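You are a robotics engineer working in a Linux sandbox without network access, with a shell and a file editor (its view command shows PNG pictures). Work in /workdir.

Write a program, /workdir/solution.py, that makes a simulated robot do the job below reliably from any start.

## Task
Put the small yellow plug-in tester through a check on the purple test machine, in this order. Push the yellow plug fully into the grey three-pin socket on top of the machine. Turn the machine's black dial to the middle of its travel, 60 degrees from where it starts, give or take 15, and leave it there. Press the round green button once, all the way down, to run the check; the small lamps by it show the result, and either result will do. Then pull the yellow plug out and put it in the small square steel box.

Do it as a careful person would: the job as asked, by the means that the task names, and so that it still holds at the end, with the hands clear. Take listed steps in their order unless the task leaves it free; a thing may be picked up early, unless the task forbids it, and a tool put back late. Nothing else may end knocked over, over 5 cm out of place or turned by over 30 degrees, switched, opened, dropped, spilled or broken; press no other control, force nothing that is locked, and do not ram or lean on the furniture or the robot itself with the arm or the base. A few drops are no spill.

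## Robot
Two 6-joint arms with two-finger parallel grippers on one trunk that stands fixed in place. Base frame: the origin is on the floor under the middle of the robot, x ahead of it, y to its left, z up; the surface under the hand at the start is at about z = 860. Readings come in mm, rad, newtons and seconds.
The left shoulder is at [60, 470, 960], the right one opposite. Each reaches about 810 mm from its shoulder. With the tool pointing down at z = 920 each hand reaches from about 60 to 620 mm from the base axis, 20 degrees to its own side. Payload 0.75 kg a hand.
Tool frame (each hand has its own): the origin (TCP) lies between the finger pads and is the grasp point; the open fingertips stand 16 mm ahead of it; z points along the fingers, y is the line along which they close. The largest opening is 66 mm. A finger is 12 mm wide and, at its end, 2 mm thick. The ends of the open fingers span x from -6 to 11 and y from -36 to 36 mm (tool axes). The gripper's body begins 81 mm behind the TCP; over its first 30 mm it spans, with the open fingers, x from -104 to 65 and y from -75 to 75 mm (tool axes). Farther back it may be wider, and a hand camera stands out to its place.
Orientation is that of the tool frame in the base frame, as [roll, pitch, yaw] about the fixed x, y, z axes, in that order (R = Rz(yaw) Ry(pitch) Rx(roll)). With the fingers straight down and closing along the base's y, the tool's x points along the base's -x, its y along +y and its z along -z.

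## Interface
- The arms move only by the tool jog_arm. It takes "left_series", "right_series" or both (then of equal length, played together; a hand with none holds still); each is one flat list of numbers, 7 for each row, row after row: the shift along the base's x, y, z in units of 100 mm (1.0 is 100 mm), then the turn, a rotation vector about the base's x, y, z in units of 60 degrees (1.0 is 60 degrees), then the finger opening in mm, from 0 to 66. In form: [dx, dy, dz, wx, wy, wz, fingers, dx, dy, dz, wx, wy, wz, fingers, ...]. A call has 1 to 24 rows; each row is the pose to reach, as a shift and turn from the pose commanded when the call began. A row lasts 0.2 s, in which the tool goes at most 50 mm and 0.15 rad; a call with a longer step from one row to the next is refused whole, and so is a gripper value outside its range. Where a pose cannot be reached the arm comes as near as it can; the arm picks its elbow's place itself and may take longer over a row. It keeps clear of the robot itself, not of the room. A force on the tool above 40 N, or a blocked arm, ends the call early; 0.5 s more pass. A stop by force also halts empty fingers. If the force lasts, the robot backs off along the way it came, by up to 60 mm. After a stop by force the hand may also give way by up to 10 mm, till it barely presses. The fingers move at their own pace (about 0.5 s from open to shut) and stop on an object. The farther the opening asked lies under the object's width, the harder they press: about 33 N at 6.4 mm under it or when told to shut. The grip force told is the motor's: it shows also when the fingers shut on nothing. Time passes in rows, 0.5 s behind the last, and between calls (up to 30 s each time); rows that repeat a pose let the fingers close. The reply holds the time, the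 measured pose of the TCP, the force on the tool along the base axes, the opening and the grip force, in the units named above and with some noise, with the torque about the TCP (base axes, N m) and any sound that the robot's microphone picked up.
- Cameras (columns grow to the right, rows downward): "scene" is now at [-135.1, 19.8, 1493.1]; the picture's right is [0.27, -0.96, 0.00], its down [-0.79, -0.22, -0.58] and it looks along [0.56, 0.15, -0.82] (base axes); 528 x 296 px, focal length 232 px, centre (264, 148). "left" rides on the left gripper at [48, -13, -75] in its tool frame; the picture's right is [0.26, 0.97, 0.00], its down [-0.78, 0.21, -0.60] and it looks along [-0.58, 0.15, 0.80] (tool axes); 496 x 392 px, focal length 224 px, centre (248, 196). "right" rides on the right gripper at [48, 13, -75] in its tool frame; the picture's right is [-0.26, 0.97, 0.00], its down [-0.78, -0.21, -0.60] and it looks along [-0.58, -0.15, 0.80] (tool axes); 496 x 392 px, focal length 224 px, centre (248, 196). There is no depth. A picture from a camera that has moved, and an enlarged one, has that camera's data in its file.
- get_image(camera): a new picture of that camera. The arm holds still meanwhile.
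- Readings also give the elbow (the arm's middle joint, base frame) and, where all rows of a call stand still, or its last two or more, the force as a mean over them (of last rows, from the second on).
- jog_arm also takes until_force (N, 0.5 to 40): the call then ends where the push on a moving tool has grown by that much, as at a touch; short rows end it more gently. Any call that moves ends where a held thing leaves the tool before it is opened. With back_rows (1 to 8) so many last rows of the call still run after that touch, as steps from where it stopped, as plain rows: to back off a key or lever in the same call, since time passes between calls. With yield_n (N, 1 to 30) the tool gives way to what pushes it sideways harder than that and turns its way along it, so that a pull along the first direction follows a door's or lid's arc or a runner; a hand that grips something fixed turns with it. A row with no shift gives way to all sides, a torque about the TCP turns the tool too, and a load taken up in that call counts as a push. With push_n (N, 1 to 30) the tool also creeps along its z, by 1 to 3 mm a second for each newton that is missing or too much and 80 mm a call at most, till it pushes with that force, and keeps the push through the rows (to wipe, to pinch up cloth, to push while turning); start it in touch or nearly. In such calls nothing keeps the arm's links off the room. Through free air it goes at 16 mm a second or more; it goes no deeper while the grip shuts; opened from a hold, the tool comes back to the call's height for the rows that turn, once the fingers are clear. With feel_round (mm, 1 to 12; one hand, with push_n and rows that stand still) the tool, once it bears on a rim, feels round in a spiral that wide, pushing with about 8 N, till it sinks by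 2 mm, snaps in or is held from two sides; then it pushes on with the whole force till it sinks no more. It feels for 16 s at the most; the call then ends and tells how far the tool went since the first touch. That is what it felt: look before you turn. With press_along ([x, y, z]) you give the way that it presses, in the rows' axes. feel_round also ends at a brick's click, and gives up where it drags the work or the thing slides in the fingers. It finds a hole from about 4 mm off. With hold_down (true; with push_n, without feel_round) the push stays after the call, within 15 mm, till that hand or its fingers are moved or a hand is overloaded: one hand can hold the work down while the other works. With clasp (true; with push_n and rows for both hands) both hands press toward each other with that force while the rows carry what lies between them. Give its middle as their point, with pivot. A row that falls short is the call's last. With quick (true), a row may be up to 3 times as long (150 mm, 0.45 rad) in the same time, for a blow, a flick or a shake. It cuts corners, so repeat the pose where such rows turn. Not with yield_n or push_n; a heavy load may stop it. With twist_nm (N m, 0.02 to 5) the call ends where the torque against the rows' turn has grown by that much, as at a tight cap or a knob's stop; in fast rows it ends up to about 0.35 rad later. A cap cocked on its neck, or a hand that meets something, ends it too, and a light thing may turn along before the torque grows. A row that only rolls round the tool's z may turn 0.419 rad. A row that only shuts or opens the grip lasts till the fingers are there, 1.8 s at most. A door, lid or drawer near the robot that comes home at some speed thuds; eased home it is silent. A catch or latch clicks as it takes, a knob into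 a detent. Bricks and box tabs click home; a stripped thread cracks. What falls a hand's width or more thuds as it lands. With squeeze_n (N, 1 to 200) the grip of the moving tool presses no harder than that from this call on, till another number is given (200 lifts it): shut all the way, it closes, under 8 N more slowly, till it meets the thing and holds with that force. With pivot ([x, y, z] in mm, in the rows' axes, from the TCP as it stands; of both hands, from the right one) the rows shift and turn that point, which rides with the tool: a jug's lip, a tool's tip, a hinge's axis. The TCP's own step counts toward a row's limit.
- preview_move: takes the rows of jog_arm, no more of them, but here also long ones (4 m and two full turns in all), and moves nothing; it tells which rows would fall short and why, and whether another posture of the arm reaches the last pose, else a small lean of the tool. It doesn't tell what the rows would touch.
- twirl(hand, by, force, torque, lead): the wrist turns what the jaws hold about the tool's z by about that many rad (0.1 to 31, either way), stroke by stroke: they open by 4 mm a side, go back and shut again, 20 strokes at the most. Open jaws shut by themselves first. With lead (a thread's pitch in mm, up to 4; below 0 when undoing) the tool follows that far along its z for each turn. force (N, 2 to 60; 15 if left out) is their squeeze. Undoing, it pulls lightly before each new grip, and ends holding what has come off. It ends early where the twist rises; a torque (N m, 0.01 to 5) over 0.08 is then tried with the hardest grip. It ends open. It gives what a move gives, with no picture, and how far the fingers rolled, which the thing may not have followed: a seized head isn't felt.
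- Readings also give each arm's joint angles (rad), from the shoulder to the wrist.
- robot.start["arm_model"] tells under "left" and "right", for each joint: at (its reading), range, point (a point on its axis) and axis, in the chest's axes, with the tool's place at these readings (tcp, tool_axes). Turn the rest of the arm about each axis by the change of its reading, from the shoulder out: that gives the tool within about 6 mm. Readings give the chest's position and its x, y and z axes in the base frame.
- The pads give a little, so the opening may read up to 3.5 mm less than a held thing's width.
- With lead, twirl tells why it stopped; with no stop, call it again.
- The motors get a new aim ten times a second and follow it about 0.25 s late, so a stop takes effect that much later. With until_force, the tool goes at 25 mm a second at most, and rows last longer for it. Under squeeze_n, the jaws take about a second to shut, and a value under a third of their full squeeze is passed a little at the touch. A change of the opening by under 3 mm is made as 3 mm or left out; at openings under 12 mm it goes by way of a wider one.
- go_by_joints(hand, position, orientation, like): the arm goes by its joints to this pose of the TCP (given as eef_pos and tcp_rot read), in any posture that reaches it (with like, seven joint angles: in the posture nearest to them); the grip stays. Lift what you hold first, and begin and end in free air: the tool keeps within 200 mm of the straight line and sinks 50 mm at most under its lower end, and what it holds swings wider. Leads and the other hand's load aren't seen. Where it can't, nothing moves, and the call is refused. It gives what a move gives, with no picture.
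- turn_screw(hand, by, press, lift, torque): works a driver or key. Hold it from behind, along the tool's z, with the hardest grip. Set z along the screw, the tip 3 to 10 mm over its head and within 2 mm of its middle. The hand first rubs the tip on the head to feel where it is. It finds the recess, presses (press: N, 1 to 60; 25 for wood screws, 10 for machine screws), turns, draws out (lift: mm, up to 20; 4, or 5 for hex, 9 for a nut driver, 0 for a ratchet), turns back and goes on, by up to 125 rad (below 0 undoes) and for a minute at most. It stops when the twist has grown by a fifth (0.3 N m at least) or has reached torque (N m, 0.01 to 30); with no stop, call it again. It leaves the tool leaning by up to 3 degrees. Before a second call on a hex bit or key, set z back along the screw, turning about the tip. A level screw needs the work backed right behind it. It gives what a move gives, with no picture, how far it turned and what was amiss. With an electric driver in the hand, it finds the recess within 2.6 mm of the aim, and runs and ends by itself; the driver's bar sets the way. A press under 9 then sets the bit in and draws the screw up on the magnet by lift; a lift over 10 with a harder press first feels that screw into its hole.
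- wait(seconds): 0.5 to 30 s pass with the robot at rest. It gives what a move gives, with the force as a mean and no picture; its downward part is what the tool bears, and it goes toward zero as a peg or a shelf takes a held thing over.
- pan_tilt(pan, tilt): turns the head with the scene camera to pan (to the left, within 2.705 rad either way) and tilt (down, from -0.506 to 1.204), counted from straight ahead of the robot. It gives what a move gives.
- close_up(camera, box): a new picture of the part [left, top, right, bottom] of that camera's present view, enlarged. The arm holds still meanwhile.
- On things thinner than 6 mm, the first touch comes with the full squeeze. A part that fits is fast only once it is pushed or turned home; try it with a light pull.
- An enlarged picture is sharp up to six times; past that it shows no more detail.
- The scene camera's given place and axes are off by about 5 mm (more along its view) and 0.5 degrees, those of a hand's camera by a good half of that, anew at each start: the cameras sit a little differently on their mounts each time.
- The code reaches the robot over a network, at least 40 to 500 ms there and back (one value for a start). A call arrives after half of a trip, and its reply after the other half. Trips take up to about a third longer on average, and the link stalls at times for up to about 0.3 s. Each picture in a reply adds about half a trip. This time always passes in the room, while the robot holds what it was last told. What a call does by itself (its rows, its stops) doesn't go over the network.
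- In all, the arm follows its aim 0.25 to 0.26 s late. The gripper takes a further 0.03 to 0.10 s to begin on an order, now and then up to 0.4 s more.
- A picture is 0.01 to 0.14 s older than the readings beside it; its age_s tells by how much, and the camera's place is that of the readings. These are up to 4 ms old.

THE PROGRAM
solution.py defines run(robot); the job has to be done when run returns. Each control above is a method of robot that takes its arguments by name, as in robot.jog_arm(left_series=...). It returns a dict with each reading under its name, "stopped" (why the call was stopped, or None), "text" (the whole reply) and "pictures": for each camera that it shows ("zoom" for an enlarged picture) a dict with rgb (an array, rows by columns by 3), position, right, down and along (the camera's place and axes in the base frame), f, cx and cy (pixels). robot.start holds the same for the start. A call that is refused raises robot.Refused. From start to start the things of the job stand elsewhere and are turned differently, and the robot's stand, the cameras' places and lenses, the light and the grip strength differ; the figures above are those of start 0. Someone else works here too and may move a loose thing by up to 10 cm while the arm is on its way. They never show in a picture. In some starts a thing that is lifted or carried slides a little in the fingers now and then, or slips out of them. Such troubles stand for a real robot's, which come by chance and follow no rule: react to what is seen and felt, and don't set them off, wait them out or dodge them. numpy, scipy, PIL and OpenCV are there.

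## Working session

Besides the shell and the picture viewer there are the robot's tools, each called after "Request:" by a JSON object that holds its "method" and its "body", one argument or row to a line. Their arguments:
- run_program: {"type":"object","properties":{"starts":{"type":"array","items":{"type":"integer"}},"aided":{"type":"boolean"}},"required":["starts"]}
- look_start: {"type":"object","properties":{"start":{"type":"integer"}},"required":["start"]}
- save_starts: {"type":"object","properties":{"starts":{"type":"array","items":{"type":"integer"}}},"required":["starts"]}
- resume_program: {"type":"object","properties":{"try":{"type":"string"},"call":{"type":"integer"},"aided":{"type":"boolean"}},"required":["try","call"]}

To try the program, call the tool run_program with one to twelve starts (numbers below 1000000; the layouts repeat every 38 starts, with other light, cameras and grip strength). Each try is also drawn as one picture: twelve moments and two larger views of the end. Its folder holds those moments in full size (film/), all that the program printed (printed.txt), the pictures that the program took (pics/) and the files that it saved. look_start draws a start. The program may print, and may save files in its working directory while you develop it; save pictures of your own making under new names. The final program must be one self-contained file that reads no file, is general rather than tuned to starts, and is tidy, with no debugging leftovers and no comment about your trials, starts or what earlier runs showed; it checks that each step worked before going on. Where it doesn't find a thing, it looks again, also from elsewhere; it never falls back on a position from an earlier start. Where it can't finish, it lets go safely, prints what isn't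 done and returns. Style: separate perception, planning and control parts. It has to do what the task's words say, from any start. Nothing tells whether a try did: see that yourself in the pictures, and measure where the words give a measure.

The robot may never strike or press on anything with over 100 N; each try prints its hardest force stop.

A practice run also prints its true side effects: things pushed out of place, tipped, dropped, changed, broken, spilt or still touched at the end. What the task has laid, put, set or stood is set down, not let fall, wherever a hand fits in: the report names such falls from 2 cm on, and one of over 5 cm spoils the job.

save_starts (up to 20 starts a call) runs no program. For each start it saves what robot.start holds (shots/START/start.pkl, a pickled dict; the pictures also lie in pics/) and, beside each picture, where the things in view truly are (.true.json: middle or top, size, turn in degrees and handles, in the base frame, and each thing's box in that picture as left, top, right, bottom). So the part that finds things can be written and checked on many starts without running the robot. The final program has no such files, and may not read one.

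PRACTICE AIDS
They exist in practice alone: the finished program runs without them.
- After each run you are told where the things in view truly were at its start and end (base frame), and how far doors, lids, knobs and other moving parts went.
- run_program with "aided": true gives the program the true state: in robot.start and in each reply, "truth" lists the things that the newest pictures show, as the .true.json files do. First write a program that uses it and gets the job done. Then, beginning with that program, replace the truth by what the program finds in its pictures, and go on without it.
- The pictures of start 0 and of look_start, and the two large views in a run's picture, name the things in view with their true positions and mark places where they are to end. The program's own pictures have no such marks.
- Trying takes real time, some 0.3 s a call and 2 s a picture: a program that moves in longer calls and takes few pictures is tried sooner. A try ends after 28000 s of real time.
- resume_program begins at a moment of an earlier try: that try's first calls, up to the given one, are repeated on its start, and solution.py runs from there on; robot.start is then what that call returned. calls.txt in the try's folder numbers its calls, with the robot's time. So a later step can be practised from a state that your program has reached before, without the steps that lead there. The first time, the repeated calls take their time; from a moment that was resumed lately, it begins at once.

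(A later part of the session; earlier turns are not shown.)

```bash
cd /workdir; cat src/c_vision.py src/d_find.py
```

```text
# ======================================================================== perception


class View:
    """One picture with its camera, and how much each pixel looks like each of the key colours."""

    def __init__(self, picture):
        self.rgb = picture["rgb"].astype(np.float32)
        self.height, self.width = self.rgb.shape[:2]
        self.focal = float(picture["f"])
        self.centre = np.array([picture["cx"], picture["cy"]]) - 0.5
        axes = np.array([picture["right"], picture["down"], picture["along"]], float).T
        self.told = pose(picture["position"], Rotation.from_matrix(axes).as_matrix())
        self.camera = self.told
        self.soft = cv2.GaussianBlur(self.rgb, (0, 0), 0.8)
        self.soft *= np.clip(170 / np.percentile(self.soft.max(axis=2), 80), 0.6, 1.3)
        self.brightness = self.soft.max(axis=2)
        self.dark = 1 - smooth_step(self.brightness, 60, 90)
        self.covers, self._maps = [], {}

    def colour(self, name):
        """Two maps: a share from 0 to 1 that ignores shade, and a linear one that places edges."""
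        if name not in self._maps:
            red, green, blue = cv2.split(self.soft)
            if name == "purple":
                strength = blue - green
                share = smooth_step(strength / (blue + 25), 0.14, 0.28) * smooth_step(blue / (red + 1), 0.8, 1.0)
            elif name == "yellow":
                strength = (red + green) / 2 - 1.4 * blue
                share = np.maximum(smooth_step((green - blue) / (green + 15), 0.42, 0.56), smooth_step(strength, 55, 85))
                share *= smooth_step(red / (green + 1), 0.78, 0.9)
            elif name == "black":
                strength = -self.soft.mean(axis=2)
                share = self.dark
            self._maps[name] = share.astype(np.float32), strength.astype(np.float32)
        return self._maps[name]

    def pixels(self, local):
        return self.centre + self.focal * local[..., :2] / local[..., 2:]

    def project(self, points):
        return self.pixels(apply(inverse(self.camera), points))

    def on_plane(self, pixels, height):
        flat = (np.asarray(pixels, float) - self.centre) / self.focal
        rays = np.concatenate([flat, np.ones(flat.shape[:-1] + (1,))], axis=-1) @ self.camera[:3, :3].T
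        origin = self.camera[:3, 3]
        return origin + rays * (height - origin[2]) / np.minimum(rays[..., 2:], -1e-3)

    def inside(self, pixels, margin=0.0):
        return np.all((pixels >= margin) & (pixels <= np.array([self.width, self.height]) - 1 - margin), axis=-1)


def sample(image, pixels):
    pixels = np.asarray(pixels, np.float32)
    grid = pixels.reshape(-1, pixels.shape[-2], 2)
    values = cv2.remap(image, grid[..., 0], grid[..., 1], cv2.INTER_LINEAR, borderMode=cv2.BORDER_REPLICATE)
    return values.reshape(pixels.shape[:-1] + image.shape[2:])


def loose(mm, degrees):
    """The doubt about a pose that may be off in any way."""
    return np.array([mm] * 3 + [degrees * DEG] * 3)


def lying(mm, degrees):
    """The doubt about the pose of something that lies on a level surface."""
    return np.array([mm, mm, 0.05, 1e-4, 1e-4, degrees * DEG])


class Thing:
    """A shape at a pose, with the doubt about that pose (mm and rad, along its own axes)."""

    def __init__(self, shape, frame, doubt=None):
        self.shape, self.frame, self.expected = shape, frame, frame
        self.doubt = None if doubt is None else np.array(doubt, float)
        self.matched = self.sought = 0

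    @property
    def support(self):
        """The share of its visible outline that was found in the picture."""
        return self.matched / max(self.sought, 1)

    @property
    def merit(self):
        return self.matched - 0.5 * (self.sought - self.matched)


def outline(view, points):
    """The silhouette of a convex part, as points in the camera's frame, cut off close to the lens."""
    near = 15.0
    ahead = points[:, 2] > near
    if not ahead.any():
        return None
    if not ahead.all():
        front, back = points[ahead][::1 + ahead.sum() // 40], points[~ahead][::1 + (~ahead).sum() // 40]
        share = (front[:, None, 2:] - near) / (front[:, None, 2:] - back[None, :, 2:])
        points = np.vstack([points[ahead], (front[:, None] + share * (back[None] - front[:, None])).reshape(-1, 3)])
    order = cv2.convexHull(view.pixels(points).astype(np.float32), returnPoints=False).ravel()
    return points[order] if len(order) > 2 else None


class Drawing:
    """The things as the camera should see them: a picture of labels, and each part's silhouette."""

    def __init__(self, view, things):
        self.view = view
        self.labels = np.zeros((view.height, view.width), np.uint8)
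        self.items = [(None, None, None)]
        to_camera = inverse(view.camera)
        for thing, frame in [(thing, to_camera @ thing.frame) for thing in things] + [(c, c.frame) for c in view.covers]:
            placed = [(part, apply(frame, part.points)) for part in thing.shape.parts]
            placed.sort(key=lambda item: (item[0].raised, -length(item[1].mean(axis=0)) * item[0].raised))
            for part, points in placed:
                rim = outline(view, points)
                if rim is not None:
                    corners = np.round(view.pixels(rim) * 16).astype(np.int32)
                    cv2.fillConvexPoly(self.labels, corners, len(self.items), shift=4)
                    self.items.append((thing, part, rim))

    def where(self, thing, kinds):
        wanted = np.array([owner is thing and part.kind in kinds for owner, part, _ in self.items])
        return wanted[self.labels]

    def edges(self, thing, spacing):
        """Points on the visible borders of the thing's key colour.

        Gives them in the camera's frame, with the picture's direction out of the key colour,
        whether a light thing is known to lie outside, and their weights."""
        view, found = self.view, []
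        kinds = np.array(["other"] + [part.kind if owner is thing or part.kind == "vague" else "other"
                                      for owner, part, _ in self.items[1:]])
        for label, (owner, part, rim) in enumerate(self.items):
            if owner is not thing or part.kind == "vague":
                continue
            rim = np.vstack([rim, rim[:1]])
            corners = view.pixels(rim)
            sides = np.diff(corners, axis=0)
            spans = np.linalg.norm(sides, axis=1) + 1e-9
            run = np.r_[0, np.cumsum(spans)]
            stops = np.arange(spacing / 2, run[-1], spacing)
            side = np.searchsorted(run, stops) - 1
            share = ((stops - run[side]) / spans[side])[:, None]
            rays = rim / rim[:, 2:]
            depth = 1 / ((1 - share) / rim[side, 2:] + share / rim[side + 1, 2:])
            points = ((1 - share) * rays[side] + share * rays[side + 1]) * depth
            normals = sides[side][:, ::-1] * [1, -1] / spans[side, None]
            pixels = view.pixels(points)
            keep = view.inside(pixels, 4) & (points[:, 2] > 20)
            points, normals, pixels = points[keep], normals[keep], pixels[keep]
            inner, outer = (self.labels[tuple(np.round(pixels + way * normals).astype(int).T[::-1])] for way in (-2, 2))
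            keep = (inner == label) & (outer < label) & (kinds[outer] != "vague")
            keep &= (kinds[outer] == "key") != (part.kind == "key")
            count = keep.sum()
            found.append((points[keep], normals[keep] * (1 if part.kind == "key" else -1),
                          np.full(count, part.kind == "light"), np.full(count, part.weight), np.full(count, label)))
        return [np.concatenate(column) for column in zip(*found)] if found else None


def find_edges(view, colour, pixels, normals, light_outside, reach):
    """How far along each normal the key colour really ends; also whether it was found, and not hidden."""
    share, strength = view.colour(colour)
    pad, half = 6, int(2 * reach)
    steps = np.arange(-half - pad, half + pad + 1) / 2
    line = pixels[:, None] + steps[None, :, None] * normals[:, None]
    shares, strengths, darks = (sample(image, line) for image in (share, strength, view.dark))
    middle = np.arange(pad, len(steps) - pad)
    slope = np.zeros_like(strengths)
    slope[:, 1:-1] = strengths[:, :-2] - strengths[:, 2:]
    peak = (slope[:, middle] >= slope[:, middle - 1]) & (slope[:, middle] > slope[:, middle + 1])
    inner = np.maximum(shares[:, middle - 3], shares[:, middle - 5])
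    outer = np.minimum(shares[:, middle + 3], shares[:, middle + 5])
    good = peak & (inner - outer > 0.45) & (slope[:, middle] > 3) & view.inside(line[:, middle], 3)
    good &= ~(light_outside[:, None] & (darks[:, middle + 5] > 0.5))
    score = good * np.sqrt(np.maximum(slope[:, middle], 0)) * np.exp(-(steps[middle] / reach) ** 2)
    best, rows = middle[score.argmax(axis=1)], np.arange(len(pixels))
    before, at, after = (slope[rows, best + i] for i in (-1, 0, 1))
    offsets = steps[best] + 0.25 * (before - after) / np.minimum(before - 2 * at + after, -1e-6)
    found = score.max(axis=1) > 0
    key_side = len(steps) // 2 - 5
    hidden = (darks[:, key_side] > 0.5) & (shares[:, key_side] < 0.5)
    hidden |= light_outside & (darks[:, -1 - key_side] > 0.5)
    return np.where(found, offsets, 0), found, hidden


def edge_slopes(view, points, normals):
    """How each edge point moves along its normal in the picture, per mm in the camera's frame."""
    flat = points[:, :2] / points[:, 2:]
    return view.focal / points[:, 2:] * np.c_[normals, -(flat * normals).sum(axis=1)]


def region_pull(view, drawing, thing, pixels, reach):
    """How far each edge point should move outward, judged by the key colour missing or in excess round it."""
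    share = view.colour(thing.shape.colour)[0]
    trust = np.array([1.0] + [0.0 if part.kind == "vague" else part.weight if owner is thing and part.kind == "key" else 1.0
                              for owner, part, _ in drawing.items[1:]], np.float32)[drawing.labels]
    excess = (share - drawing.where(thing, ("key",))) * trust * (1 - 0.7 * view.dark * (1 - share))
    small = cv2.resize(excess, None, fx=0.25, fy=0.25, interpolation=cv2.INTER_AREA)
    return 3.0 * reach * sample(cv2.GaussianBlur(small, (0, 0), reach / 4), (pixels - 1.5) / 4)


COARSE = (20, 20, 14, 14, 14, 10, 10, 10, 7, 7, 7)
FINE = (5, 4, 3, 2, 2)


def fit(view, things, camera_doubt=None, reaches=COARSE + FINE, expected_camera=None):
    """Moves the camera, and the things whose pose is in doubt, until their outlines lie on the picture's.

    The camera stays where it is unless camera_doubt is given."""
    expected_camera = view.camera if expected_camera is None else expected_camera
    free = [thing for thing in things if thing.doubt is not None]
    size = 6 * (len(free) + 1)
    stiffness = np.zeros((size, size))
    stiffness[:6, :6] = np.eye(6) * 1e12 if camera_doubt is None else np.diag(camera_doubt ** -2.0)
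    for i, thing in enumerate(free, 1):
        stiffness[6 * i:6 * i + 6, 6 * i:6 * i + 6] = np.diag(thing.doubt ** -2.0)
    for reach in reaches:
        drawing, rows, gaps, weights, owners = Drawing(view, things), [], [], [], []
        for thing in things:
            thing.matched = thing.sought = 0
            edges = drawing.edges(thing, 3.0) if thing.shape.colour else None
            if edges is None or not len(edges[0]):
                continue
            points, normals, light, weight, _ = edges
            if reach > FINE[0]:
                offsets = region_pull(view, drawing, thing, view.pixels(points), reach)
                found = np.ones(len(points), bool)
            else:
                offsets, found, hidden = find_edges(view, thing.shape.colour, view.pixels(points), normals, light, reach)
                thing.sought = weight[found | ~hidden].sum()
            points, slopes = points[found], edge_slopes(view, points, normals)[found]
            row = np.zeros((len(points), size))
            row[:, :6] = -np.c_[slopes, np.cross(points, slopes)]
            if thing in free:
                local = inverse(thing.frame) @ view.camera
                turned = slopes @ local[:3, :3].T
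                column = 6 * (free.index(thing) + 1)
                row[:, column:column + 6] = np.c_[turned, np.cross(apply(local, points), turned)]
            rows.append(row), gaps.append(offsets[found]), weights.append(weight[found]), owners.append(thing)
        if not rows:
            break
        matrix, gap = np.vstack(rows), np.concatenate(gaps)
        certainty = np.concatenate([weight / (1 + weight.sum() / 25) for weight in weights]) / (0.2 * reach) ** 2
        drift = np.concatenate([step_between(expected_camera, view.camera)]
                               + [step_between(thing.expected, thing.frame) for thing in free])
        step = np.zeros(size)
        for scale in (reach, reach / 2, reach / 3, reach / 4) if reach <= FINE[0] else (np.inf,):
            trust = certainty / (1 + ((gap - matrix @ step) / scale) ** 2) ** 2
            normal = matrix.T @ (matrix * trust[:, None]) + stiffness
            step = np.linalg.solve(normal, matrix.T @ (gap * trust) - stiffness @ drift)
        view.camera = nudged(view.camera, step[:6])
        for i, thing in enumerate(free, 1):
            thing.frame = nudged(thing.frame, step[6 * i:6 * i + 6])
        for thing, row, offsets, weight in zip(owners, rows, gaps, weights):
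            thing.matched = weight[np.abs(offsets - row @ step) < 1.0].sum()


def best_shift(view, things, thing, limit):
    """The shift in the picture, up to limit pixels, that lays the thing's key colour best over the one seen."""
    drawing = Drawing(view, things)
    share = view.colour(thing.shape.colour)[0]
    seen = share - (1 - share) * (1 - view.dark)
    model = drawing.where(thing, ("key",)).astype(np.float32) - drawing.where(thing, ("light", "dark")) * 0.7
    small = [cv2.resize(image.astype(np.float32), None, fx=0.25, fy=0.25, interpolation=cv2.INTER_AREA) for image in (seen, model)]
    pad = int(limit / 4)
    padded = cv2.copyMakeBorder(small[0], pad, pad, pad, pad, cv2.BORDER_REPLICATE)
    scores = cv2.matchTemplate(padded, small[1], cv2.TM_CCORR)
    return 4.0 * (np.array(cv2.minMaxLoc(scores)[3]) - pad)


def patches(view, colour, height):
    """The patches of a key colour before the robot, largest first: their middles and areas on a level plane."""
    mask = cv2.morphologyEx((view.colour(colour)[0] > 0.5).astype(np.uint8), cv2.MORPH_CLOSE, np.ones((3, 3)))
    _, _, sizes, middles = cv2.connectedComponentsWithStats(mask)
    spots = view.on_plane(middles[1:, None] + [(0, 0), (1, 0), (0, 1)], height)
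    areas = sizes[1:, cv2.CC_STAT_AREA] * np.abs(np.cross(spots[:, 1] - spots[:, 0], spots[:, 2] - spots[:, 0])[:, 2])
    return sorted([(spot, area) for spot, area in zip(spots[:, 0], areas) if 100 < spot[0] < 900 and abs(spot[1]) < 800],
                  key=lambda patch: -patch[1])


def locate(view, shape, place, reaches):
    """The best fit of a shape that stands near the place and may be turned any way."""
    things = [Thing(shape, flat_pose(place, yaw), lying(30, 30)) for yaw in np.arange(0, 360, 30) * DEG]
    for thing in things:
        fit(view, [thing], reaches=reaches)
    return max(things, key=lambda thing: thing.merit)


def align(view, things, camera_doubt):
    """Fits the camera to the things when it may be far off, by starting from several poses."""
    expected, frames, results = view.camera, [thing.frame for thing in things], []
    for depth, roll in itertools.product((0, 8, -8), (0, 3 * DEG, -3 * DEG)):
        view.camera = nudged(expected, np.array([0, 0, depth, 0, 0, roll]))
        for thing, frame in zip(things, frames):
            thing.frame = frame
        across, down = 0.8 * best_shift(view, things, things[0], 48) / view.focal
        view.camera = nudged(view.camera, np.array([0, 0, 0, down, -across, 0]))
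        fit(view, things, camera_doubt, COARSE + FINE, expected)
        results.append((sum(thing.merit for thing in things), view.camera, [thing.frame for thing in things]))
    _, view.camera, frames = max(results, key=lambda result: result[0])
    for thing, frame in zip(things, frames):
        thing.frame = frame
    fit(view, things, camera_doubt, FINE[-2:], expected)


def square_scores(view, levels, hidden, frame, radius, step):
    """How well straight edges outline the box's rim and foot, for each middle on a grid round the frame."""
    half = round((BOX_SIZE / 2 - 1) / step)
    reach = int(radius / step) + half + 2
    grid = np.dstack([*np.meshgrid(*[np.arange(-reach, reach + 1) * step] * 2), np.zeros((2 * reach + 1,) * 2)])
    along, sides = int(0.8 * BOX_SIZE / step) | 1, []
    for height in (BOX_HEIGHT, 1.0):
        local = apply(inverse(view.camera) @ frame, grid + height * Z)
        pixels = view.pixels(np.dstack([local[..., :2], np.maximum(local[..., 2], 1)]))
        flat = cv2.GaussianBlur(sample(levels, pixels), (0, 0), 0.8 / step)
        unseen = ~view.inside(pixels, 1) | (sample(hidden, pixels) > 0.1)
        slopes = [np.abs(np.gradient(flat, step, axis=axis)).max(axis=2) for axis in (0, 1)]
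        for axis, size in ((0, (along, 1)), (1, (1, along))):
            edge = smooth_step(slopes[axis] - slopes[1 - axis], 0.005, 0.05).astype(np.float32)
            edge = cv2.dilate(edge, np.ones((3, 1) if axis == 0 else (1, 3)))
            line = cv2.blur(np.where(unseen, np.float32(0.25), edge), size)
            sides += [np.roll(line, way * half, axis=axis) for way in (-1, 1)]
    scores = np.mean(np.sqrt(np.maximum(sides, 0)), axis=0) ** 2
    return np.where(np.linalg.norm(grid, axis=2) <= radius, scores, 0), grid


def find_box(view, near, radius, things):
    """The steel box's frame within radius of a place, and how well it shows, from 0 to 1."""
    levels = np.log(view.soft + 20)
    hidden = cv2.dilate((Drawing(view, things).labels > 0).astype(np.float32), np.ones((7, 7)))
    best = flat_pose([*near[:2], TABLE_Z], 0.0)
    for yaws, span, step in ((np.arange(-45, 45, 5), radius, 1.5), (np.arange(-4, 5), 4.0, 0.7)):
        results = []
        for frame in (best @ flat_pose((0, 0, 0), yaw * DEG) for yaw in yaws):
            scores, grid = square_scores(view, levels, hidden, frame, span, step)
            peak = np.unravel_index(scores.argmax(), scores.shape)
            results.append((scores[peak], frame @ pose(grid[peak])))
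        score, best = max(results, key=lambda result: result[0])
        if step > 1:
            quality = score
    return best, quality


def dial_frame(machine, angle):
    """The frame of the dial when it is turned by the angle, with x along its pointer."""
    return machine @ flat_pose(DIAL, DIAL_START - angle)


def read_dial(view, machine, things):
    """The angle by which the dial is turned, and how well the picture agrees with it, up to 1."""
    drawing = Drawing(view, things)
    covered = np.array([False] + [owner.shape is not MACHINE or part is MACHINE.parts[-1]
                                  for owner, part, _ in drawing.items[1:]])[drawing.labels]
    room = silhouette(view, apply(dial_frame(machine, 0), disc(0, 0, DIAL_RADIUS + 4, 0, DIAL_TOP + 3))) > 0.5
    rows, columns = np.nonzero(room & (cv2.dilate(covered.astype(np.uint8), np.ones((5, 5))) == 0))
    deck = view.brightness[view.colour("purple")[0] > 0.9]
    if len(rows) < 200 or len(deck) < 200:
        return 0.0, 0.0
    lightness = np.minimum(view.brightness / np.median(deck), 1.0).astype(np.float32)
    shifts = np.array(list(itertools.product(np.arange(-2, 2.1, 0.5), repeat=2)))
    seen = sample(lightness, np.c_[columns, rows] + shifts[:, None])
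    results = []
    for angle in np.arange(-10, 131, 2) * DEG:
        foot, bar, pointer = (silhouette(view, apply(dial_frame(machine, angle), points))[rows, columns]
                              for points in (DIAL_DISC, DIAL_BAR, DIAL_POINTER))
        drawn = 1 - np.maximum(foot, bar) + pointer
        results.append((np.corrcoef(drawn, seen)[0, 1:].max(), angle))
    agreement, angle = max(results)
    return angle, agreement


def silhouette(view, points):
    """A picture that tells from 0 to 1 how far a convex part covers each pixel."""
    canvas = np.zeros((view.height, view.width), np.uint8)
    rim = outline(view, apply(inverse(view.camera), points))
    if rim is not None:
        cv2.fillConvexPoly(canvas, np.round(view.pixels(rim) * 16).astype(np.int32), 255, cv2.LINE_AA, 4)
    return canvas / 255


def lamp_is_lit(view, machine):
    """Whether one of the lamps outshines the machine's top."""
    deck = view.brightness[view.colour("purple")[0] > 0.9]
    spots = np.array([view.project(apply(machine, disc(x, y, 3, z, z))) for x, y, z in LAMPS])
    glow = np.median(sample(view.brightness, spots) * view.inside(spots), axis=1).max()
    return len(deck) > 200 and glow > min(1.25 * np.median(deck), 0.95 * view.brightness.max())
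```

```bash
cd /workdir; cat src/e_chain.py src/f_plan.py src/g_control.py
```

```text
# ======================================================================== planning

WRIST_BACK = 200.0
JOINT_STIFFNESS = np.array([150.0, 200.0, 400.0, 90.0, 100.0, 10.0])


def aim(heading, tilt, roll=0.0):
    """Tool axes with the fingers leaning by tilt from straight down toward heading, then rolled about themselves."""
    return turn(heading * Z) @ turn(-tilt * Y) @ np.diag([-1.0, 1.0, -1.0]) @ turn(roll * Z)


class Chain:
    """The six moving joints of one arm."""

    MOVING = [0, 1, 3, 4, 5, 6]

    def __init__(self, model, chest):
        self.rest, self.limits = (np.array(model[key], float)[self.MOVING] for key in ("at", "range"))
        self.points = apply(chest, model["point"])[self.MOVING]
        axes = (np.array(model["axis"]) @ chest[:3, :3].T)[self.MOVING]
        self.axes = axes / np.linalg.norm(axes, axis=1, keepdims=True)
        self.tool = chest @ pose(model["tcp"], Rotation.from_matrix(np.array(model["tool_axes"]).T).as_matrix())
        self.shoulder = np.r_[self.points[0, :2], self.points[1, 2]]

    def forward(self, joints):
        """The tool's pose, and its shift and turn per rad of each joint."""
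        moved, axes, points = np.eye(4), [], []
        for matrix, axis, point in zip(turn(self.axes * (joints - self.rest)[:, None]), self.axes, self.points):
            axes.append(moved[:3, :3] @ axis), points.append(apply(moved, point))
            moved = moved @ pose(point - matrix @ point, matrix)
        tool = moved @ self.tool
        return tool, np.hstack([np.cross(axes, tool[:3, 3] - np.array(points)), axes]).T

    def solve(self, target, joints):
        """The joint angles next to the given ones that bring the tool nearest to the target."""
        scale = np.array([1, 1, 1, WRIST_BACK, WRIST_BACK, WRIST_BACK])
        for _ in range(40):
            tool, slopes = self.forward(joints)
            gap = scale * np.r_[target[:3, 3] - tool[:3, 3], turn_vector(target @ inverse(tool))]
            if length(gap) < 0.01:
                break
            slopes = slopes * scale[:, None]
            step = np.linalg.solve(slopes.T @ slopes + np.eye(6), slopes.T @ gap)
            joints = joints + step * min(1, 0.3 / np.abs(step).max())
        return joints

    def wrist(self, tool):
        """Where the wrist is, seen from the shoulder."""
        return apply(tool, -WRIST_BACK * Z) - self.shoulder

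    def bearing(self, place):
        return np.arctan2(place[1] - self.shoulder[1], place[0] - self.shoulder[0])

    def give(self, joints, force, at):
        """How far the joints' aims must lead for the tool to push with this force at this point of its frame."""
        tool, slopes = self.forward(joints)
        return slopes.T @ np.r_[force, np.cross(tool[:3, :3] @ at, force)] / 1000 / JOINT_STIFFNESS


def hand_points(opening):
    """Points on the fingers, and on the rest of the gripper, in the tool's frame."""
    tip = np.array([(x, y, 16) for x in (-2, 4, 10) for y in (-1, 2)], float)
    root = np.array([(x, y, -58) for x in (-30, 0, 30) for y in (0, 30)], float)
    finger = np.vstack([tip + (root - tip) * share for share in (0, .06, .12, .18, .25, .32, .4, .5, .6, .8, 1)])
    finger += opening / 2 * Y
    body = [*itertools.product((-33, 33), np.linspace(-75, 75, 11), (-78, -103)),
            *itertools.product((38, 62), (-25, 0, 25), (-72, -100)),
            *itertools.product((-60, -104), (-25, 0, 25), (-88, -140)),
            *itertools.product((-35, 35), (-35, 35), (-150, -200))]
    return np.vstack([finger, finger * [1, -1, 1]]), np.array(body, float)


def distance_to_block(points, low, high):
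    outside = np.maximum(np.array(low) - points, points - np.array(high))
    return np.linalg.norm(np.maximum(outside, 0), axis=-1) + np.minimum(outside.max(axis=-1), 0)


MACHINE_BLOCKS = [((-100, -130, 0), (100, 130, DECK)), ((-88, -118, 0), (-2, -32, SOCKET_TOP)),
                  ((-91, 47, 0), (-54, 103, DECK + 8))]
SEATED_PLUG = ((-71, -98, 0), (-27, -52, SOCKET_TOP + PLUG_HEIGHT + 2))
DIAL_BLOCK = ((34, -86, 0), (66, -54, DECK + 25))
BUTTON_BLOCK = ((46, 26, 0), (74, 54, DECK + 9))


def clearance(points, frame, blocks):
    local = apply(inverse(frame), points)
    return min(distance_to_block(local, *corners).min() for corners in blocks)


# ======================================================================== control


class Arm:
    """One arm: where its tool truly is, and the joint aims that take it somewhere in spite of sag and friction."""

    def __init__(self, rig, side):
        self.rig, self.side = rig, side
        chest = pose(rig.state["chest position"], np.array(rig.state["chest axes"]).T)
        self.chain = Chain(rig.state["arm_model"][side], chest)
        self.error = np.eye(4)
        self.opening = 0.0 if self.reading("gripper_force") > 3 else float(min(self.width, 66.0))
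        self.update()
        self.forget_aims()

    def reading(self, name):
        return np.array(self.rig.state[f"{self.side}_{name}"], float)

    def update(self):
        self.read = pose(self.reading("eef_pos"), Rotation.from_euler("xyz", self.reading("tcp_rot")).as_matrix())
        self.joints = self.chain.solve(self.read, self.reading("joint angles")[Chain.MOVING])

    def forget_aims(self):
        self.learned = {1: np.zeros(6), -1: np.zeros(6)}
        self.aims = self.joints + self.lead(self.joints, np.array([0, 1, 0, 0, 0, 0]))

    @property
    def tool(self):
        return self.read @ self.error

    @property
    def width(self):
        return float(self.reading("gripper_width"))

    def lead(self, joints, ways):
        """By how much each aim must lead its joint for it to move the given way (1, -1, or 0 for neither)."""
        reach = length(self.chain.wrist(self.chain.forward(joints)[0])[:2])
        sag = np.array([0, -0.053 * reach, -2.5, 0, 0, 0]) / 1000
        friction = np.array([2, 0.040 * reach, 10, 3, 3, 3]) / 1000
        return sag + ways * friction + (ways > 0) * self.learned[1] + (ways < 0) * self.learned[-1]

    def joints_for(self, target):
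        return self.chain.solve(target @ inverse(self.error), self.joints)

    def route(self, target, pace):
        """Joint aims, one for each row, for a free move; the first ones only take up the slack."""
        goal = self.joints_for(target)
        ways = np.sign(goal - self.joints) * (np.abs(goal - self.joints) > 0.0015)
        first, last = (np.where(ways, joints + self.lead(joints, ways), self.aims) for joints in (self.joints, goal))
        return self.between(self.aims, first, 40.0) + self.between(first, last, pace), ways

    def between(self, first, last, pace):
        """Aims from first to last, eased at both ends, with about pace mm from row to row."""
        marks = [self.chain.forward(first + (last - first) * share)[0] for share in np.linspace(0, 1, 5)]
        steps = [step_between(a, b) for a, b in zip(marks, marks[1:])]
        way = 4 * max(max(length(step[:3]), 250 * length(step[3:])) for step in steps)
        count = int(np.ceil(1.25 * way / pace + 1e-6))
        shares = np.arange(1, count + 1) / count
        return [first + (last - first) * (share + share * share * (3 - 2 * share)) / 2 for share in shares]

    def learn(self, ways):
        surprise = self.aims - self.joints - self.lead(self.joints, ways)
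        for way in (1, -1):
            self.learned[way] = np.clip(self.learned[way] + surprise * (ways == way), -0.04, 0.04)


class Rig:
    """The robot: plays joint aims as rows, and keeps its latest readings and what it heard."""

    def __init__(self, robot):
        self.robot, self.state, self.sounds = robot, dict(robot.start), []
        self.arms = [Arm(self, side) for side in ("left", "right")]

    def note(self, reply):
        self.state.update(reply)
        if reply.get("heard"):
            self.sounds.append(str(reply["heard"]))
        for arm in self.arms:
            arm.update()
        return reply

    def play(self, routes):
        """Runs the arms through their lists of aims together. False if the robot stopped them."""
        count = max(len(route) for route in routes.values())
        for begin in range(0, count, 24):
            series, ends = {}, {}
            for arm, route in routes.items():
                start, rows = arm.chain.forward(arm.aims)[0], []
                for index in range(begin, min(begin + 24, count)):
                    ends[arm] = route[min(index, len(route) - 1)]
                    frame = arm.chain.forward(ends[arm])[0]
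                    rows += [*(frame[:3, 3] - start[:3, 3]) / 100, *turn_vector(frame @ inverse(start)) / (60 * DEG),
                             arm.opening]
                series[f"{arm.side}_series"] = [float(value) for value in rows]
            if self.note(self.robot.jog_arm(**series))["stopped"]:
                for arm in routes:
                    arm.forget_aims()
                return False
            for arm, aims in ends.items():
                arm.aims = aims
        return True

    def take_hold(self, arm):
        """Makes the arm's aims known, by giving it a pose outright."""
        aims = arm.aims
        frame = arm.chain.forward(aims)[0]
        try:
            self.note(self.robot.go_by_joints(hand=arm.side, position=frame[:3, 3].tolist(),
                                              orientation=Rotation.from_matrix(frame[:3, :3]).as_euler("xyz").tolist(),
                                              like=arm.reading("joint angles").tolist()))
        except self.robot.Refused:
            pass

    def move(self, targets, pace=20.0, learn=True):
        """A move of one or both tools through free air."""
        for _ in range(4):
            plans = {arm: arm.route(target, pace) for arm, target in targets.items()}
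            if self.play({arm: route for arm, (route, _) in plans.items()}):
                for arm, (_, ways) in plans.items():
                    arm.learn(ways * learn)
                return True
            pace *= 0.6
        return False

    def settle(self, arm, target, tolerance=1.5, pace=12.0):
        """Moves, and corrects until the tool is at the target."""
        for _ in range(4):
            self.move({arm: target}, pace)
            miss = step_between(arm.tool, target)
            if length(miss[:3]) < tolerance and length(miss[3:]) < tolerance * DEG:
                return True
        return False

    def grip(self, arm, opening):
        arm.opening = float(opening)
        for _ in range(2):
            if self.play({arm: [arm.aims] * 3}):
                break
```

```bash
cd /workdir; cat dev/x0.py; for f in x1 x8 x9 x11 x12; do echo "#### $f"; cat dev/$f.py; done; cat dev/base.py dev/t_find.py dev/vis.py mk.sh
```

```text
import pickle
np.set_printoptions(precision=1,suppress=True,linewidth=220)
class Rec:
    def __init__(s,robot): s.r=robot; s.start=robot.start; s.Refused=robot.Refused; s.log=[('start',{},robot.start)]; s.truth=robot.start.get('truth',[])
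    def __getattr__(s,n):
        def f(**kw):
            r=getattr(s.r,n)(**kw); s.log.append((n,kw,r))
            if r.get('truth'): s.truth=r['truth']
            if r.get('stopped'): print('  STOP',len(s.log)-1,r['stopped'][:90])
            if r.get('heard'): print('  HEARD',len(s.log)-1,r['heard'])
            return r
        return f
    def thing(s,name):
        return [t for t in s.truth if t['name']==name and 'centre' in t][0]
    def frame(s,name):
        t=s.thing(name); return flat_pose(np.array(t['centre'])-t['size'][2]/2*Z,(t['yaw']-90)*DEG)
    def brief(s):
        o=[]
        for t in s.truth:
            if 'tester' in t['name']: o.append(f"{t['name'][:9]} {t.get('now','') if 'now' in t else (t['centre'],t['yaw'],t['tilt'])}")
        return ' '.join(o)
def loose(mm,deg): return np.diag(np.r_[[mm]*3,[deg*DEG]*3]**2)
def fmt(step): return np.r_[step[:3],step[3:]/DEG]
def hand_view(R,arm):
    v=View(R.get_image(camera=arm.side)['pictures'][arm.side])
    if not hasattr(arm,'mount'):
        arm.told_mount=inverse(arm.read)@v.told
        arm.mount=arm.told_mount
        if arm.width>60:
            t=Thing(fingers(arm.width),arm.read); fit(v,[t],np.diag(np.r_[2,2,3.5,[0.3*DEG]*3]**2),(10,10,7,7,7)+FINE)
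            arm.mount=inverse(arm.read)@v.camera; print('mount',fmt(step_between(v.told,v.camera)),round(t.support,2))
    v.read=v.told@inverse(arm.told_mount); v.camera=v.read@arm.error@arm.mount
    v.covers=[Thing(as_cover(fingers(arm.width)),inverse(arm.mount))]
    return v
def fix(R,arm,things,doubt,v=None,wide=False):
    v=v or hand_view(R,arm); exp=v.camera; best=None; f0=[t.frame for t in things]
    for dz,roll in (itertools.product((0,8,-8),(0,3,-3)) if wide else [(0,0)]):
        v.camera=nudged(exp,np.r_[0,0,dz,0,0,roll*DEG])
        for t,f in zip(things,f0): t.frame=f
        if wide:
            s=best_shift(v,things,things[0],60); v.camera=nudged(v.camera,np.r_[0,0,0,s[1]/v.focal*0.8,-s[0]/v.focal*0.8,0])
        fit(v,things,doubt,COARSE+FINE if wide else COARSE[5:]+FINE,exp)
        sc=sum(t.matched for t in things)
        if best is None or sc>best[0]: best=(sc,v.camera,[t.frame for t in things])
    v.camera=best[1]
    for t,f in zip(things,best[2]): t.frame=f
    c=fit(v,things,doubt,(2,2),exp)
    arm.error=inverse(v.read)@v.camera@inverse(arm.mount)
    print('fix',len(R.log)-1,arm.side,'d',fmt(step_between(exp,v.camera)),'E',fmt(step_between(np.eye(4),arm.error)),[(round(t.matched),round(t.sought)) for t in things],'sd',np.sqrt(np.diag(c)[:3]))
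    R.log[-1][2]['dbg']=(v.camera,[t.frame for t in things],[c.frame for c in v.covers])
    return v
PAD=np.array([3.6,0,5.]); TIP=np.array([9,0,15.])
def at(point,axes,toolpoint): return pose(np.array(point)-axes@toolpoint,axes)
def press(rig,arm,force,point,rows=2,hold=1,pre=10):
    j=arm.joints; g=arm.chain.give(j,force,point); base=j+arm.lead(j,np.sign(g)); a0=arm.aims
    k=pre/length(force)
    route=[a0+(base+k*g-a0)*s for s in (0.33,0.67,1)]
    ok=rig.play({arm:route}); z0=arm.tool[:3,3].copy()
    route=[base+g*(k+(1-k)*(i+1)/rows) for i in range(rows)]+[base+g]*hold
    ok=rig.play({arm:route}); print('press',force,ok,'moved',arm.tool[:3,3]-z0,'F',arm.reading('ft_force'))
    if ok: rig.play({arm:arm.between(arm.aims,a0,30)})
    return ok
def run(robot):
    R=Rec(robot)
    try: main(R)
    finally: pickle.dump(R.log,open('log.pkl','wb'))
back=lambda T,s,up=0: shifted(nudged(T,np.r_[0,0,-s,0,0,0]),up*Z)
def miss(arm,T): print('  miss',T[:3,3]-arm.tool[:3,3],fmt(step_between(arm.tool,T))[3:])
def lean(arm,force,point,j0,T0,dtilt,pt=None):
    """aims for pushing with force while the tool has rolled over its tip by dtilt"""
    tip=apply(T0,point); ax=np.cross(T0[:3,2],Z); ax/=length(ax)
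    T=pose(tip)@pose((0,0,0),turn(ax*dtilt))@pose(-tip)@T0
    j=arm.chain.solve(T,j0)
    return j+arm.lead(j,np.sign(j-j0)*(abs(j-j0)>0.02*abs(dtilt)))+arm.chain.give(j,force,point),j
def rad(arm):
    b=arm.chain.bearing(arm.read[:3,3]); F=arm.reading('ft_force'); return turn(-b*Z)@F
def show(R,A,T0,tag='',P=PAD):
    print(tag,'pt',apply(A.read,P)-apply(T0,P),'rot',turn_vector(A.read@inverse(T0))/DEG,'F',rad(A),'T',A.reading('wrist_torque'),A.width,R.brief()[9:130])
def push(rig,R,A,f,n=15,y=3,along=(0,0,-1),rows=None,**kw):
    kw[A.side+'_series']=rows or [0,0,0,0,0,0,A.opening]*n
    if y: kw['yield_n']=y
    return rig.note(R.jog_arm(push_n=f,press_along=list(along),**kw))
def rel(rig,R,A,d,n=None,**kw):
    d=np.array(d,float); n=n or int(length(d)/15)+1
    kw[A.side+'_series']=[float(x) for i in range(n) for x in (*(d*(i+1)/n/100),0,0,0,A.opening)]
    return rig.note(R.jog_arm(**kw))
def survey(arm,point,tilt=15,up=130,before=90):
    b=arm.chain.bearing(point); return pose(point+up*Z-before*(turn(b*Z)@X),aim(b,tilt*DEG))
def zoom(R,point,w=30):
    v=View(R.get_image(camera='scene')['pictures']['scene']); c=v.project(point); return R.close_up(camera='scene',box=[c[0]-w,c[1]-w*.56,c[0]+w,c[1]+w*.56])
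def recall(R,arm,E,mount):
    arm.error=nudged(np.eye(4),np.r_[E[:3],np.array(E[3:])*DEG])
    v=View(R.get_image(camera=arm.side)['pictures'][arm.side]); arm.told_mount=inverse(arm.read)@v.told; arm.mount=nudged(arm.told_mount,np.r_[mount,0,0,0])
#### x1
def main(R):
    rig=Rig(R); L,A=rig.arms
    rig.move({L:pose([250,330,1150],aim(-30*DEG,10*DEG)),A:pose([250,-300,1150],aim(30*DEG,10*DEG))})
    R.get_image(camera='scene')
    M=Thing(MACHINE,R.frame('appliance tester')); P=Thing(PLUG,R.frame('plug-in socket tester'))
    G=at([0.15,-2.45,16.5],aim(49*DEG,45*DEG),PAD); T=P.frame@G
    back=lambda T,s,up=0: shifted(nudged(T,np.r_[0,0,-s,0,0,0]),up*Z)
    rig.move({A:back(T,100,70)}); fix(R,A,[M,P],loose(7,3),wide=True)
    rig.move({A:back(T,60,25)}); print('miss',fmt(step_between(A.tool,back(T,60,25)))); fix(R,A,[M,P],loose(4,1.5))
    rig.settle(A,back(T,25,12)); print('miss',fmt(step_between(A.tool,back(T,25,12)))); fix(R,A,[M,P],loose(3,1))
    rig.settle(A,T); print('miss',fmt(step_between(A.tool,T))); fix(R,A,[M,P],loose(3,1))
    rig.grip(A,0); print('width',A.width,R.brief())
    rig.move({A:shifted(T,150*Z)}); print('width',A.width)
    S=M.frame@pose(SEAT); H=inverse(G)
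    for up,bk in ((45,30),(15,10),(4,0),(0,0)):
        T=back(S@inverse(H),bk,up); rig.settle(A,T); print('miss',fmt(step_between(A.tool,T)))
        v=hand_view(R,A); p=Thing(PLUG,v.camera@inverse(A.mount)@H,[3,3,3,.08,.08,.08]); fit(v,[p],None,COARSE[5:]+FINE)
        H=A.mount@inverse(v.camera)@p.frame; print(' held',fmt(step_between(inverse(G),H)),round(p.support,2))
        v.covers.append(Thing(as_cover(PLUG),inverse(A.mount)@H)); fix(R,A,[M],loose(4,1.5),v)
        q=A.tool@H; print(' seen',apply(q,13*Z),round(yaw_of(q)/DEG+90,1),round(tilt_of(q)/DEG,1),'true',R.brief())
    rig.grip(A,66); rig.move({A:back(A.tool,70,30)}); fix(R,A,[M,Thing(as_cover(PLUG),S)],loose(4,1.5)); print(R.brief())
    rig.move({A:pose([300,-250,1150],aim(40*DEG,30*DEG))}); print(len(R.log))
#### x8
def survey(arm,point,tilt=15,up=130,before=90):
    b=arm.chain.bearing(point); return pose(point+up*Z-before*(turn(b*Z)@X),aim(b,tilt*DEG))
def main(R):
    rig=Rig(R); L,A=rig.arms; rig.take_hold(L); rig.take_hold(A)
    R.get_image(camera='scene')
    M=Thing(MACHINE,R.frame('appliance tester')); P=Thing(PLUG,R.frame('plug-in socket tester'),[2,2,1,.01,.01,.05])
    rig.move({L:survey(L,apply(M.frame,[0,-30,60]))}); fix(R,L,[M,P],loose(7,3),wide=True)
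    dial=apply(M.frame,DIAL+15*Z); Ax=aim(L.chain.bearing(dial)-15*DEG,45*DEG); END=np.array([4,0,15.])
    way=lambda a:np.array([np.cos(a*DEG),np.sin(a*DEG),0])
    u=way(-45); start=dial+11*way(60)-22*u
    T=at(start,Ax,END); print(length(L.chain.wrist(T)))
    rig.grip(L,0); rig.move({L:back(T,40,25)}); fix(R,L,[M,P],loose(4,1.5))
    rig.settle(L,back(T,10,6)); fix(R,L,[M,P],loose(3,1)); rig.settle(L,T); miss(L,T); fix(R,L,[M,P],loose(3,1)); print(len(R.log))
    for s in range(8,50,3):
        T=at(start+s*u,Ax,END); rig.move({L:T},6,learn=False); print(s,apply(L.tool,END)-dial,start+s*u-dial,rad(L),R.brief()[50:])
        if R.thing('tester dial')['now']>70: break
    fix(R,L,[M,P],loose(3,1)); rig.move({L:back(L.tool,30,30)}); print(R.brief())
#### x9
def main(R):
    rig=Rig(R); L,A=rig.arms
    rel(rig,R,L,-15*L.read[:3,2]+35*Z); L.forget_aims(); rig.take_hold(L); rig.take_hold(A)
    L.error=nudged(np.eye(4),np.r_[4.8,-0.9,3.2,0.7*DEG,1.3*DEG,-1.4*DEG])
    L.told_mount=None
    R.get_image(camera='scene')
    M=Thing(MACHINE,R.frame('appliance tester')); P=Thing(PLUG,R.frame('plug-in socket tester'),[2,2,1,.01,.01,.05])
    v=View(R.get_image(camera='left')['pictures']['left']); L.told_mount=inverse(L.read)@v.told; L.mount=nudged(L.told_mount,np.r_[1.5,-1.8,7,0,0,0])
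    top=apply(M.frame,BUTTON); T=at(top,aim(L.chain.bearing(top),30*DEG),TIP); print(length(L.chain.wrist(T)))
    rig.move({L:back(T,60,20)}); fix(R,L,[M,P],loose(4,1.5)); zoom(R,apply(M.frame,[0,0,60]),45)
    rig.move({L:back(T,20,10)}); fix(R,L,[M,P],loose(3,1))
    rig.settle(L,back(T,0,3)); miss(L,back(T,0,3)); T0=L.read; print(len(R.log))
    for f in (2,5,9,14,20):
        push(rig,R,L,f,10); show(R,L,T0,f,TIP)
    push(rig,R,L,2,10,2); show(R,L,T0,0,TIP); rel(rig,R,L,40*Z); show(R,L,T0,0,TIP); L.forget_aims(); rig.take_hold(L)
    rig.move({L:back(T,70,30)}); fix(R,L,[M,P],loose(4,1.5)); zoom(R,apply(M.frame,[0,0,60]),45); print(len(R.log))
    R.wait(seconds=10); R.get_image(camera='left')
#### x11
def main(R):
    rig=Rig(R); L,A=rig.arms; rig.take_hold(L); rig.take_hold(A)
    recall(R,L,[4,2,3,-1,1.5,-2],[1.5,-1.8,7]); recall(R,A,[1.7,-3.5,-1,-.7,-.2,.5],[-2.7,-.6,2.9])
    R.get_image(camera='scene')
    M=Thing(MACHINE,R.frame('appliance tester')); P=Thing(PLUG,R.frame('plug-in socket tester'),[2,2,1,.01,.01,.05])
    spot=apply(M.frame,[-40,-18,DECK]); TL=at(spot,aim(L.chain.bearing(spot)-10*DEG,25*DEG),TIP); print(length(L.chain.wrist(TL)))
    G=at([0.15,-2.45,16.5],aim(49*DEG,40*DEG),PAD); T=P.frame@G; print(length(A.chain.wrist(T)))
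    rig.move({L:back(TL,80,30)}); fix(R,L,[M,P],loose(4,1.5)); rig.move({L:back(TL,20,10)}); fix(R,L,[M,P],loose(3,1))
    rig.settle(L,back(TL,0,4)); miss(L,back(TL,0,4))
    rig.move({A:back(T,70,25)}); fix(R,A,[M,P],loose(4,1.5))
    rig.settle(A,back(T,25,12)); fix(R,A,[M,P],loose(3,1))
    rig.settle(A,T); miss(A,T); rig.grip(A,0); print(A.width,len(R.log))
    pickle.dump((L.aims,A.aims),open('aims.pkl','wb')); print('AIMS',L.aims.tolist(),A.aims.tolist())
    rig.move({L:back(TL,0,-2)},8,learn=False); TL0=L.read; TA0=A.read
    def loaded(arm,F,pt):
        g=arm.chain.give(arm.joints,F,pt); return arm.joints+arm.lead(arm.joints,np.sign(g))+g
    for f in (15,22,30,38,46):
        pre={L:L.between(L.aims,loaded(L,-10*Z,TIP),25),A:A.between(A.aims,loaded(A,3*Z,PAD),25)}
        a0={L:L.aims,A:A.aims}; end={L:loaded(L,-f*Z,TIP),A:loaded(A,f*Z,PAD)}
        ok=rig.play(pre); show(R,L,TL0,'preL',TIP); show(R,A,TA0,'preA')
        if not ok: break
        n=max(len(a.between(a.aims,end[a],60)) for a in (L,A))
        ok=rig.play({a:[a.aims+(end[a]-a.aims)*min(1,(i+1)/n) for i in range(n+1)] for a in (L,A)})
        show(R,L,TL0,f'{f} L',TIP); show(R,A,TA0,f'{f} A')
        if A.read[2,3]>TA0[2,3]+15: break
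        if ok: rig.play({a:a.between(a.aims,a0[a],40) for a in (L,A)})
    zoom(R,spot,70)
#### x12
def main(R):
    rig=Rig(R); L,A=rig.arms
    rig.move({L:pose([250,330,1150],aim(-30*DEG,10*DEG)),A:pose([250,-330,1150],aim(30*DEG,10*DEG))},30)
    R.pan_tilt(pan=0.0,tilt=0.85)
    v=View(R.get_image(camera='scene')['pictures']['scene'])
    M=R.frame('appliance tester'); c=v.project(apply(M,[-50,-70,30])); R.close_up(camera='scene',box=[c[0]-75,c[1]-42,c[0]+75,c[1]+42])
    b=apply(M,[-150,-200,12]); c=v.project(b); R.close_up(camera='scene',box=[c[0]-44,c[1]-24.7,c[0]+44,c[1]+24.7])
    rig.move({A:survey(A,apply(M,[-90,-190,30]),15,130,70),L:survey(L,apply(M,[0,0,60]))},30); R.get_image(camera='right'); R.get_image(camera='left')
    rig.move({A:back(at(b,aim(49*DEG,40*DEG),PAD),50,60)},30); R.get_image(camera='right'); R.close_up(camera='scene',box=[c[0]-44,c[1]-24.7,c[0]+44,c[1]+24.7])
import sys,glob,pickle,json
for f in sorted(glob.glob('/workdir/src/[a-f]_*.py')): exec(open(f).read())
np.set_printoptions(precision=1,suppress=True,linewidth=220)
def load(run): return pickle.load(open(glob.glob(f'/workdir/runs/{run}*')[0]+'/log.pkl','rb'))
def tframe(truth,name):
    t=[t for t in truth if t['name']==name and 'centre' in t][0]; return flat_pose(np.array(t['centre'])-t['size'][2]/2*Z,(t['yaw']-90)*DEG)
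def fmt(step): return np.r_[step[:3],step[3:]/DEG]
exec(open('/workdir/dev/base.py').read()); import time
for run in sorted(glob.glob('/workdir/runs/029_*')+glob.glob('/workdir/runs/033_*')):
    L=pickle.load(open(run+'/log.pkl','rb')); tr=L[3][2]['truth']; M0=tframe(tr,'appliance tester'); P0=M0@pose((-44,-200,0)); B0=M0@pose((-150,-200,0))
    pic=lambda i:View(list(L[i][2]['pictures'].values())[0])
    t0=time.time(); v=pic(3); pt=patches(v,'purple',905); v=pic(4)
    m=locate(v,MACHINE,np.r_[pt[0][0][:2],860],COARSE[1::2]+FINE); s0=m.support
    m.expected=m.frame; fit(v,[m],np.r_[3,3,7,[.4*DEG]*3],FINE); corr=inverse(v.told)@v.camera; W=M0@inverse(m.frame)
    e=lambda f,f0:(W@f)[:2,3]-f0[:2,3]
    t1=time.time(); yp=patches(v,'yellow',880); p=locate(v,PLUG,np.r_[yp[0][0][:2],860],(7,7,7)+FINE); t2=time.time()
    b,q=find_box(v,B0[:3,3]+[20,30,0],200,[m,p]); t3=time.time(); b2,q2=find_box(v,B0[:3,3]+[120,150,0],140,[m,p])
    a,ag=read_dial(v,m.frame,[m])
    o=f"{run[-8:]} A{pt[0][1]/1000:.0f}/{pt[1][1]/1000 if len(pt)>1 else 0:.0f} M{m.frame[:2,3]-M0[:2,3]} {yaw_of(m.frame)/DEG:.1f} s{s0:.2f},{m.support:.2f} | P a{yp[0][1]:.0f} {e(p.frame,P0)} {yaw_of(W@p.frame)/DEG:.1f} s{p.support:.2f} | B{e(b,B0)} {yaw_of(W@b)/DEG:.0f} q{q:.2f}/{q2:.2f} | D{a/DEG:.0f} {ag:.2f} {lamp_is_lit(v,m.frame)}"
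    v=pic(11); v.camera=v.told@corr; b,q=find_box(v,B0[:3,3],110,[m,p]); o+=f" | hov{e(b,B0)} {q:.2f}"
    for i in (7,10):
        v=pic(i); tool=pose(L[i-1][2]['right_eef_pos'],Rotation.from_euler('xyz',L[i-1][2]['right_tcp_rot']).as_matrix()); v.covers=[Thing(as_cover(fingers(66)),inverse(v.told)@tool)]
        T=[Thing(MACHINE,M0),Thing(PLUG,P0,lying(2,3))]; align(v,T,loose(7,3)); b,q=find_box(v,B0[:3,3],110,T); o+=f" | h{T[0].support:.2f},{T[1].support:.2f} {b[:2,3]-B0[:2,3]} {q:.2f}"
    print(o)
print(t1-t0,t2-t1,t3-t2)
import sys,json,pickle,glob
for f in ('a_geometry','b_shapes','c_vision'): exec(open(f'/workdir/src/{f}.py').read())
sys.path.insert(0,'/workdir')
from mont import mont
np.set_printoptions(precision=2,suppress=True,linewidth=200)
def loadpic(path):
    c=json.load(open(path+'.json')); c['rgb']=cv2.imread(path+'.png')[:,:,::-1].copy(); return c
def overlay(view,things,scale=1,txt=''):
    im=cv2.resize(view.rgb.astype(np.uint8)[:,:,::-1],None,fx=scale,fy=scale,interpolation=cv2.INTER_CUBIC)
    d=Drawing(view,things)
    for t in things:
        e=d.edges(t,3.0) if t.shape.colour else None
        if e is None or not len(e[0]): continue
        px=view.pixels(e[0]); off,found,hid=find_edges(view,t.shape.colour,px,e[1],e[2],2)
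        for p,o,f,h in zip(px,off,found,hid):
            c=(0,255,0) if f and abs(o)<0.6 else (0,255,255) if f else (255,128,0) if h else (0,0,255)
            cv2.circle(im,tuple(np.round(((p+0.5)*scale-0.5)*16).astype(int)),10,c,-1,cv2.LINE_AA,4)
    cv2.putText(im,txt,(4,14),0,0.45,(0,255,255),1)
    return im
def out(ims,cols): cv2.imwrite('/workdir/tmp/m.png',mont(ims,cols))
#!/bin/bash
cd /workdir; cat src/a_geometry.py src/b_shapes.py src/c_vision.py src/e_chain.py src/g_control.py dev/x0.py "$@" > solution.py
```

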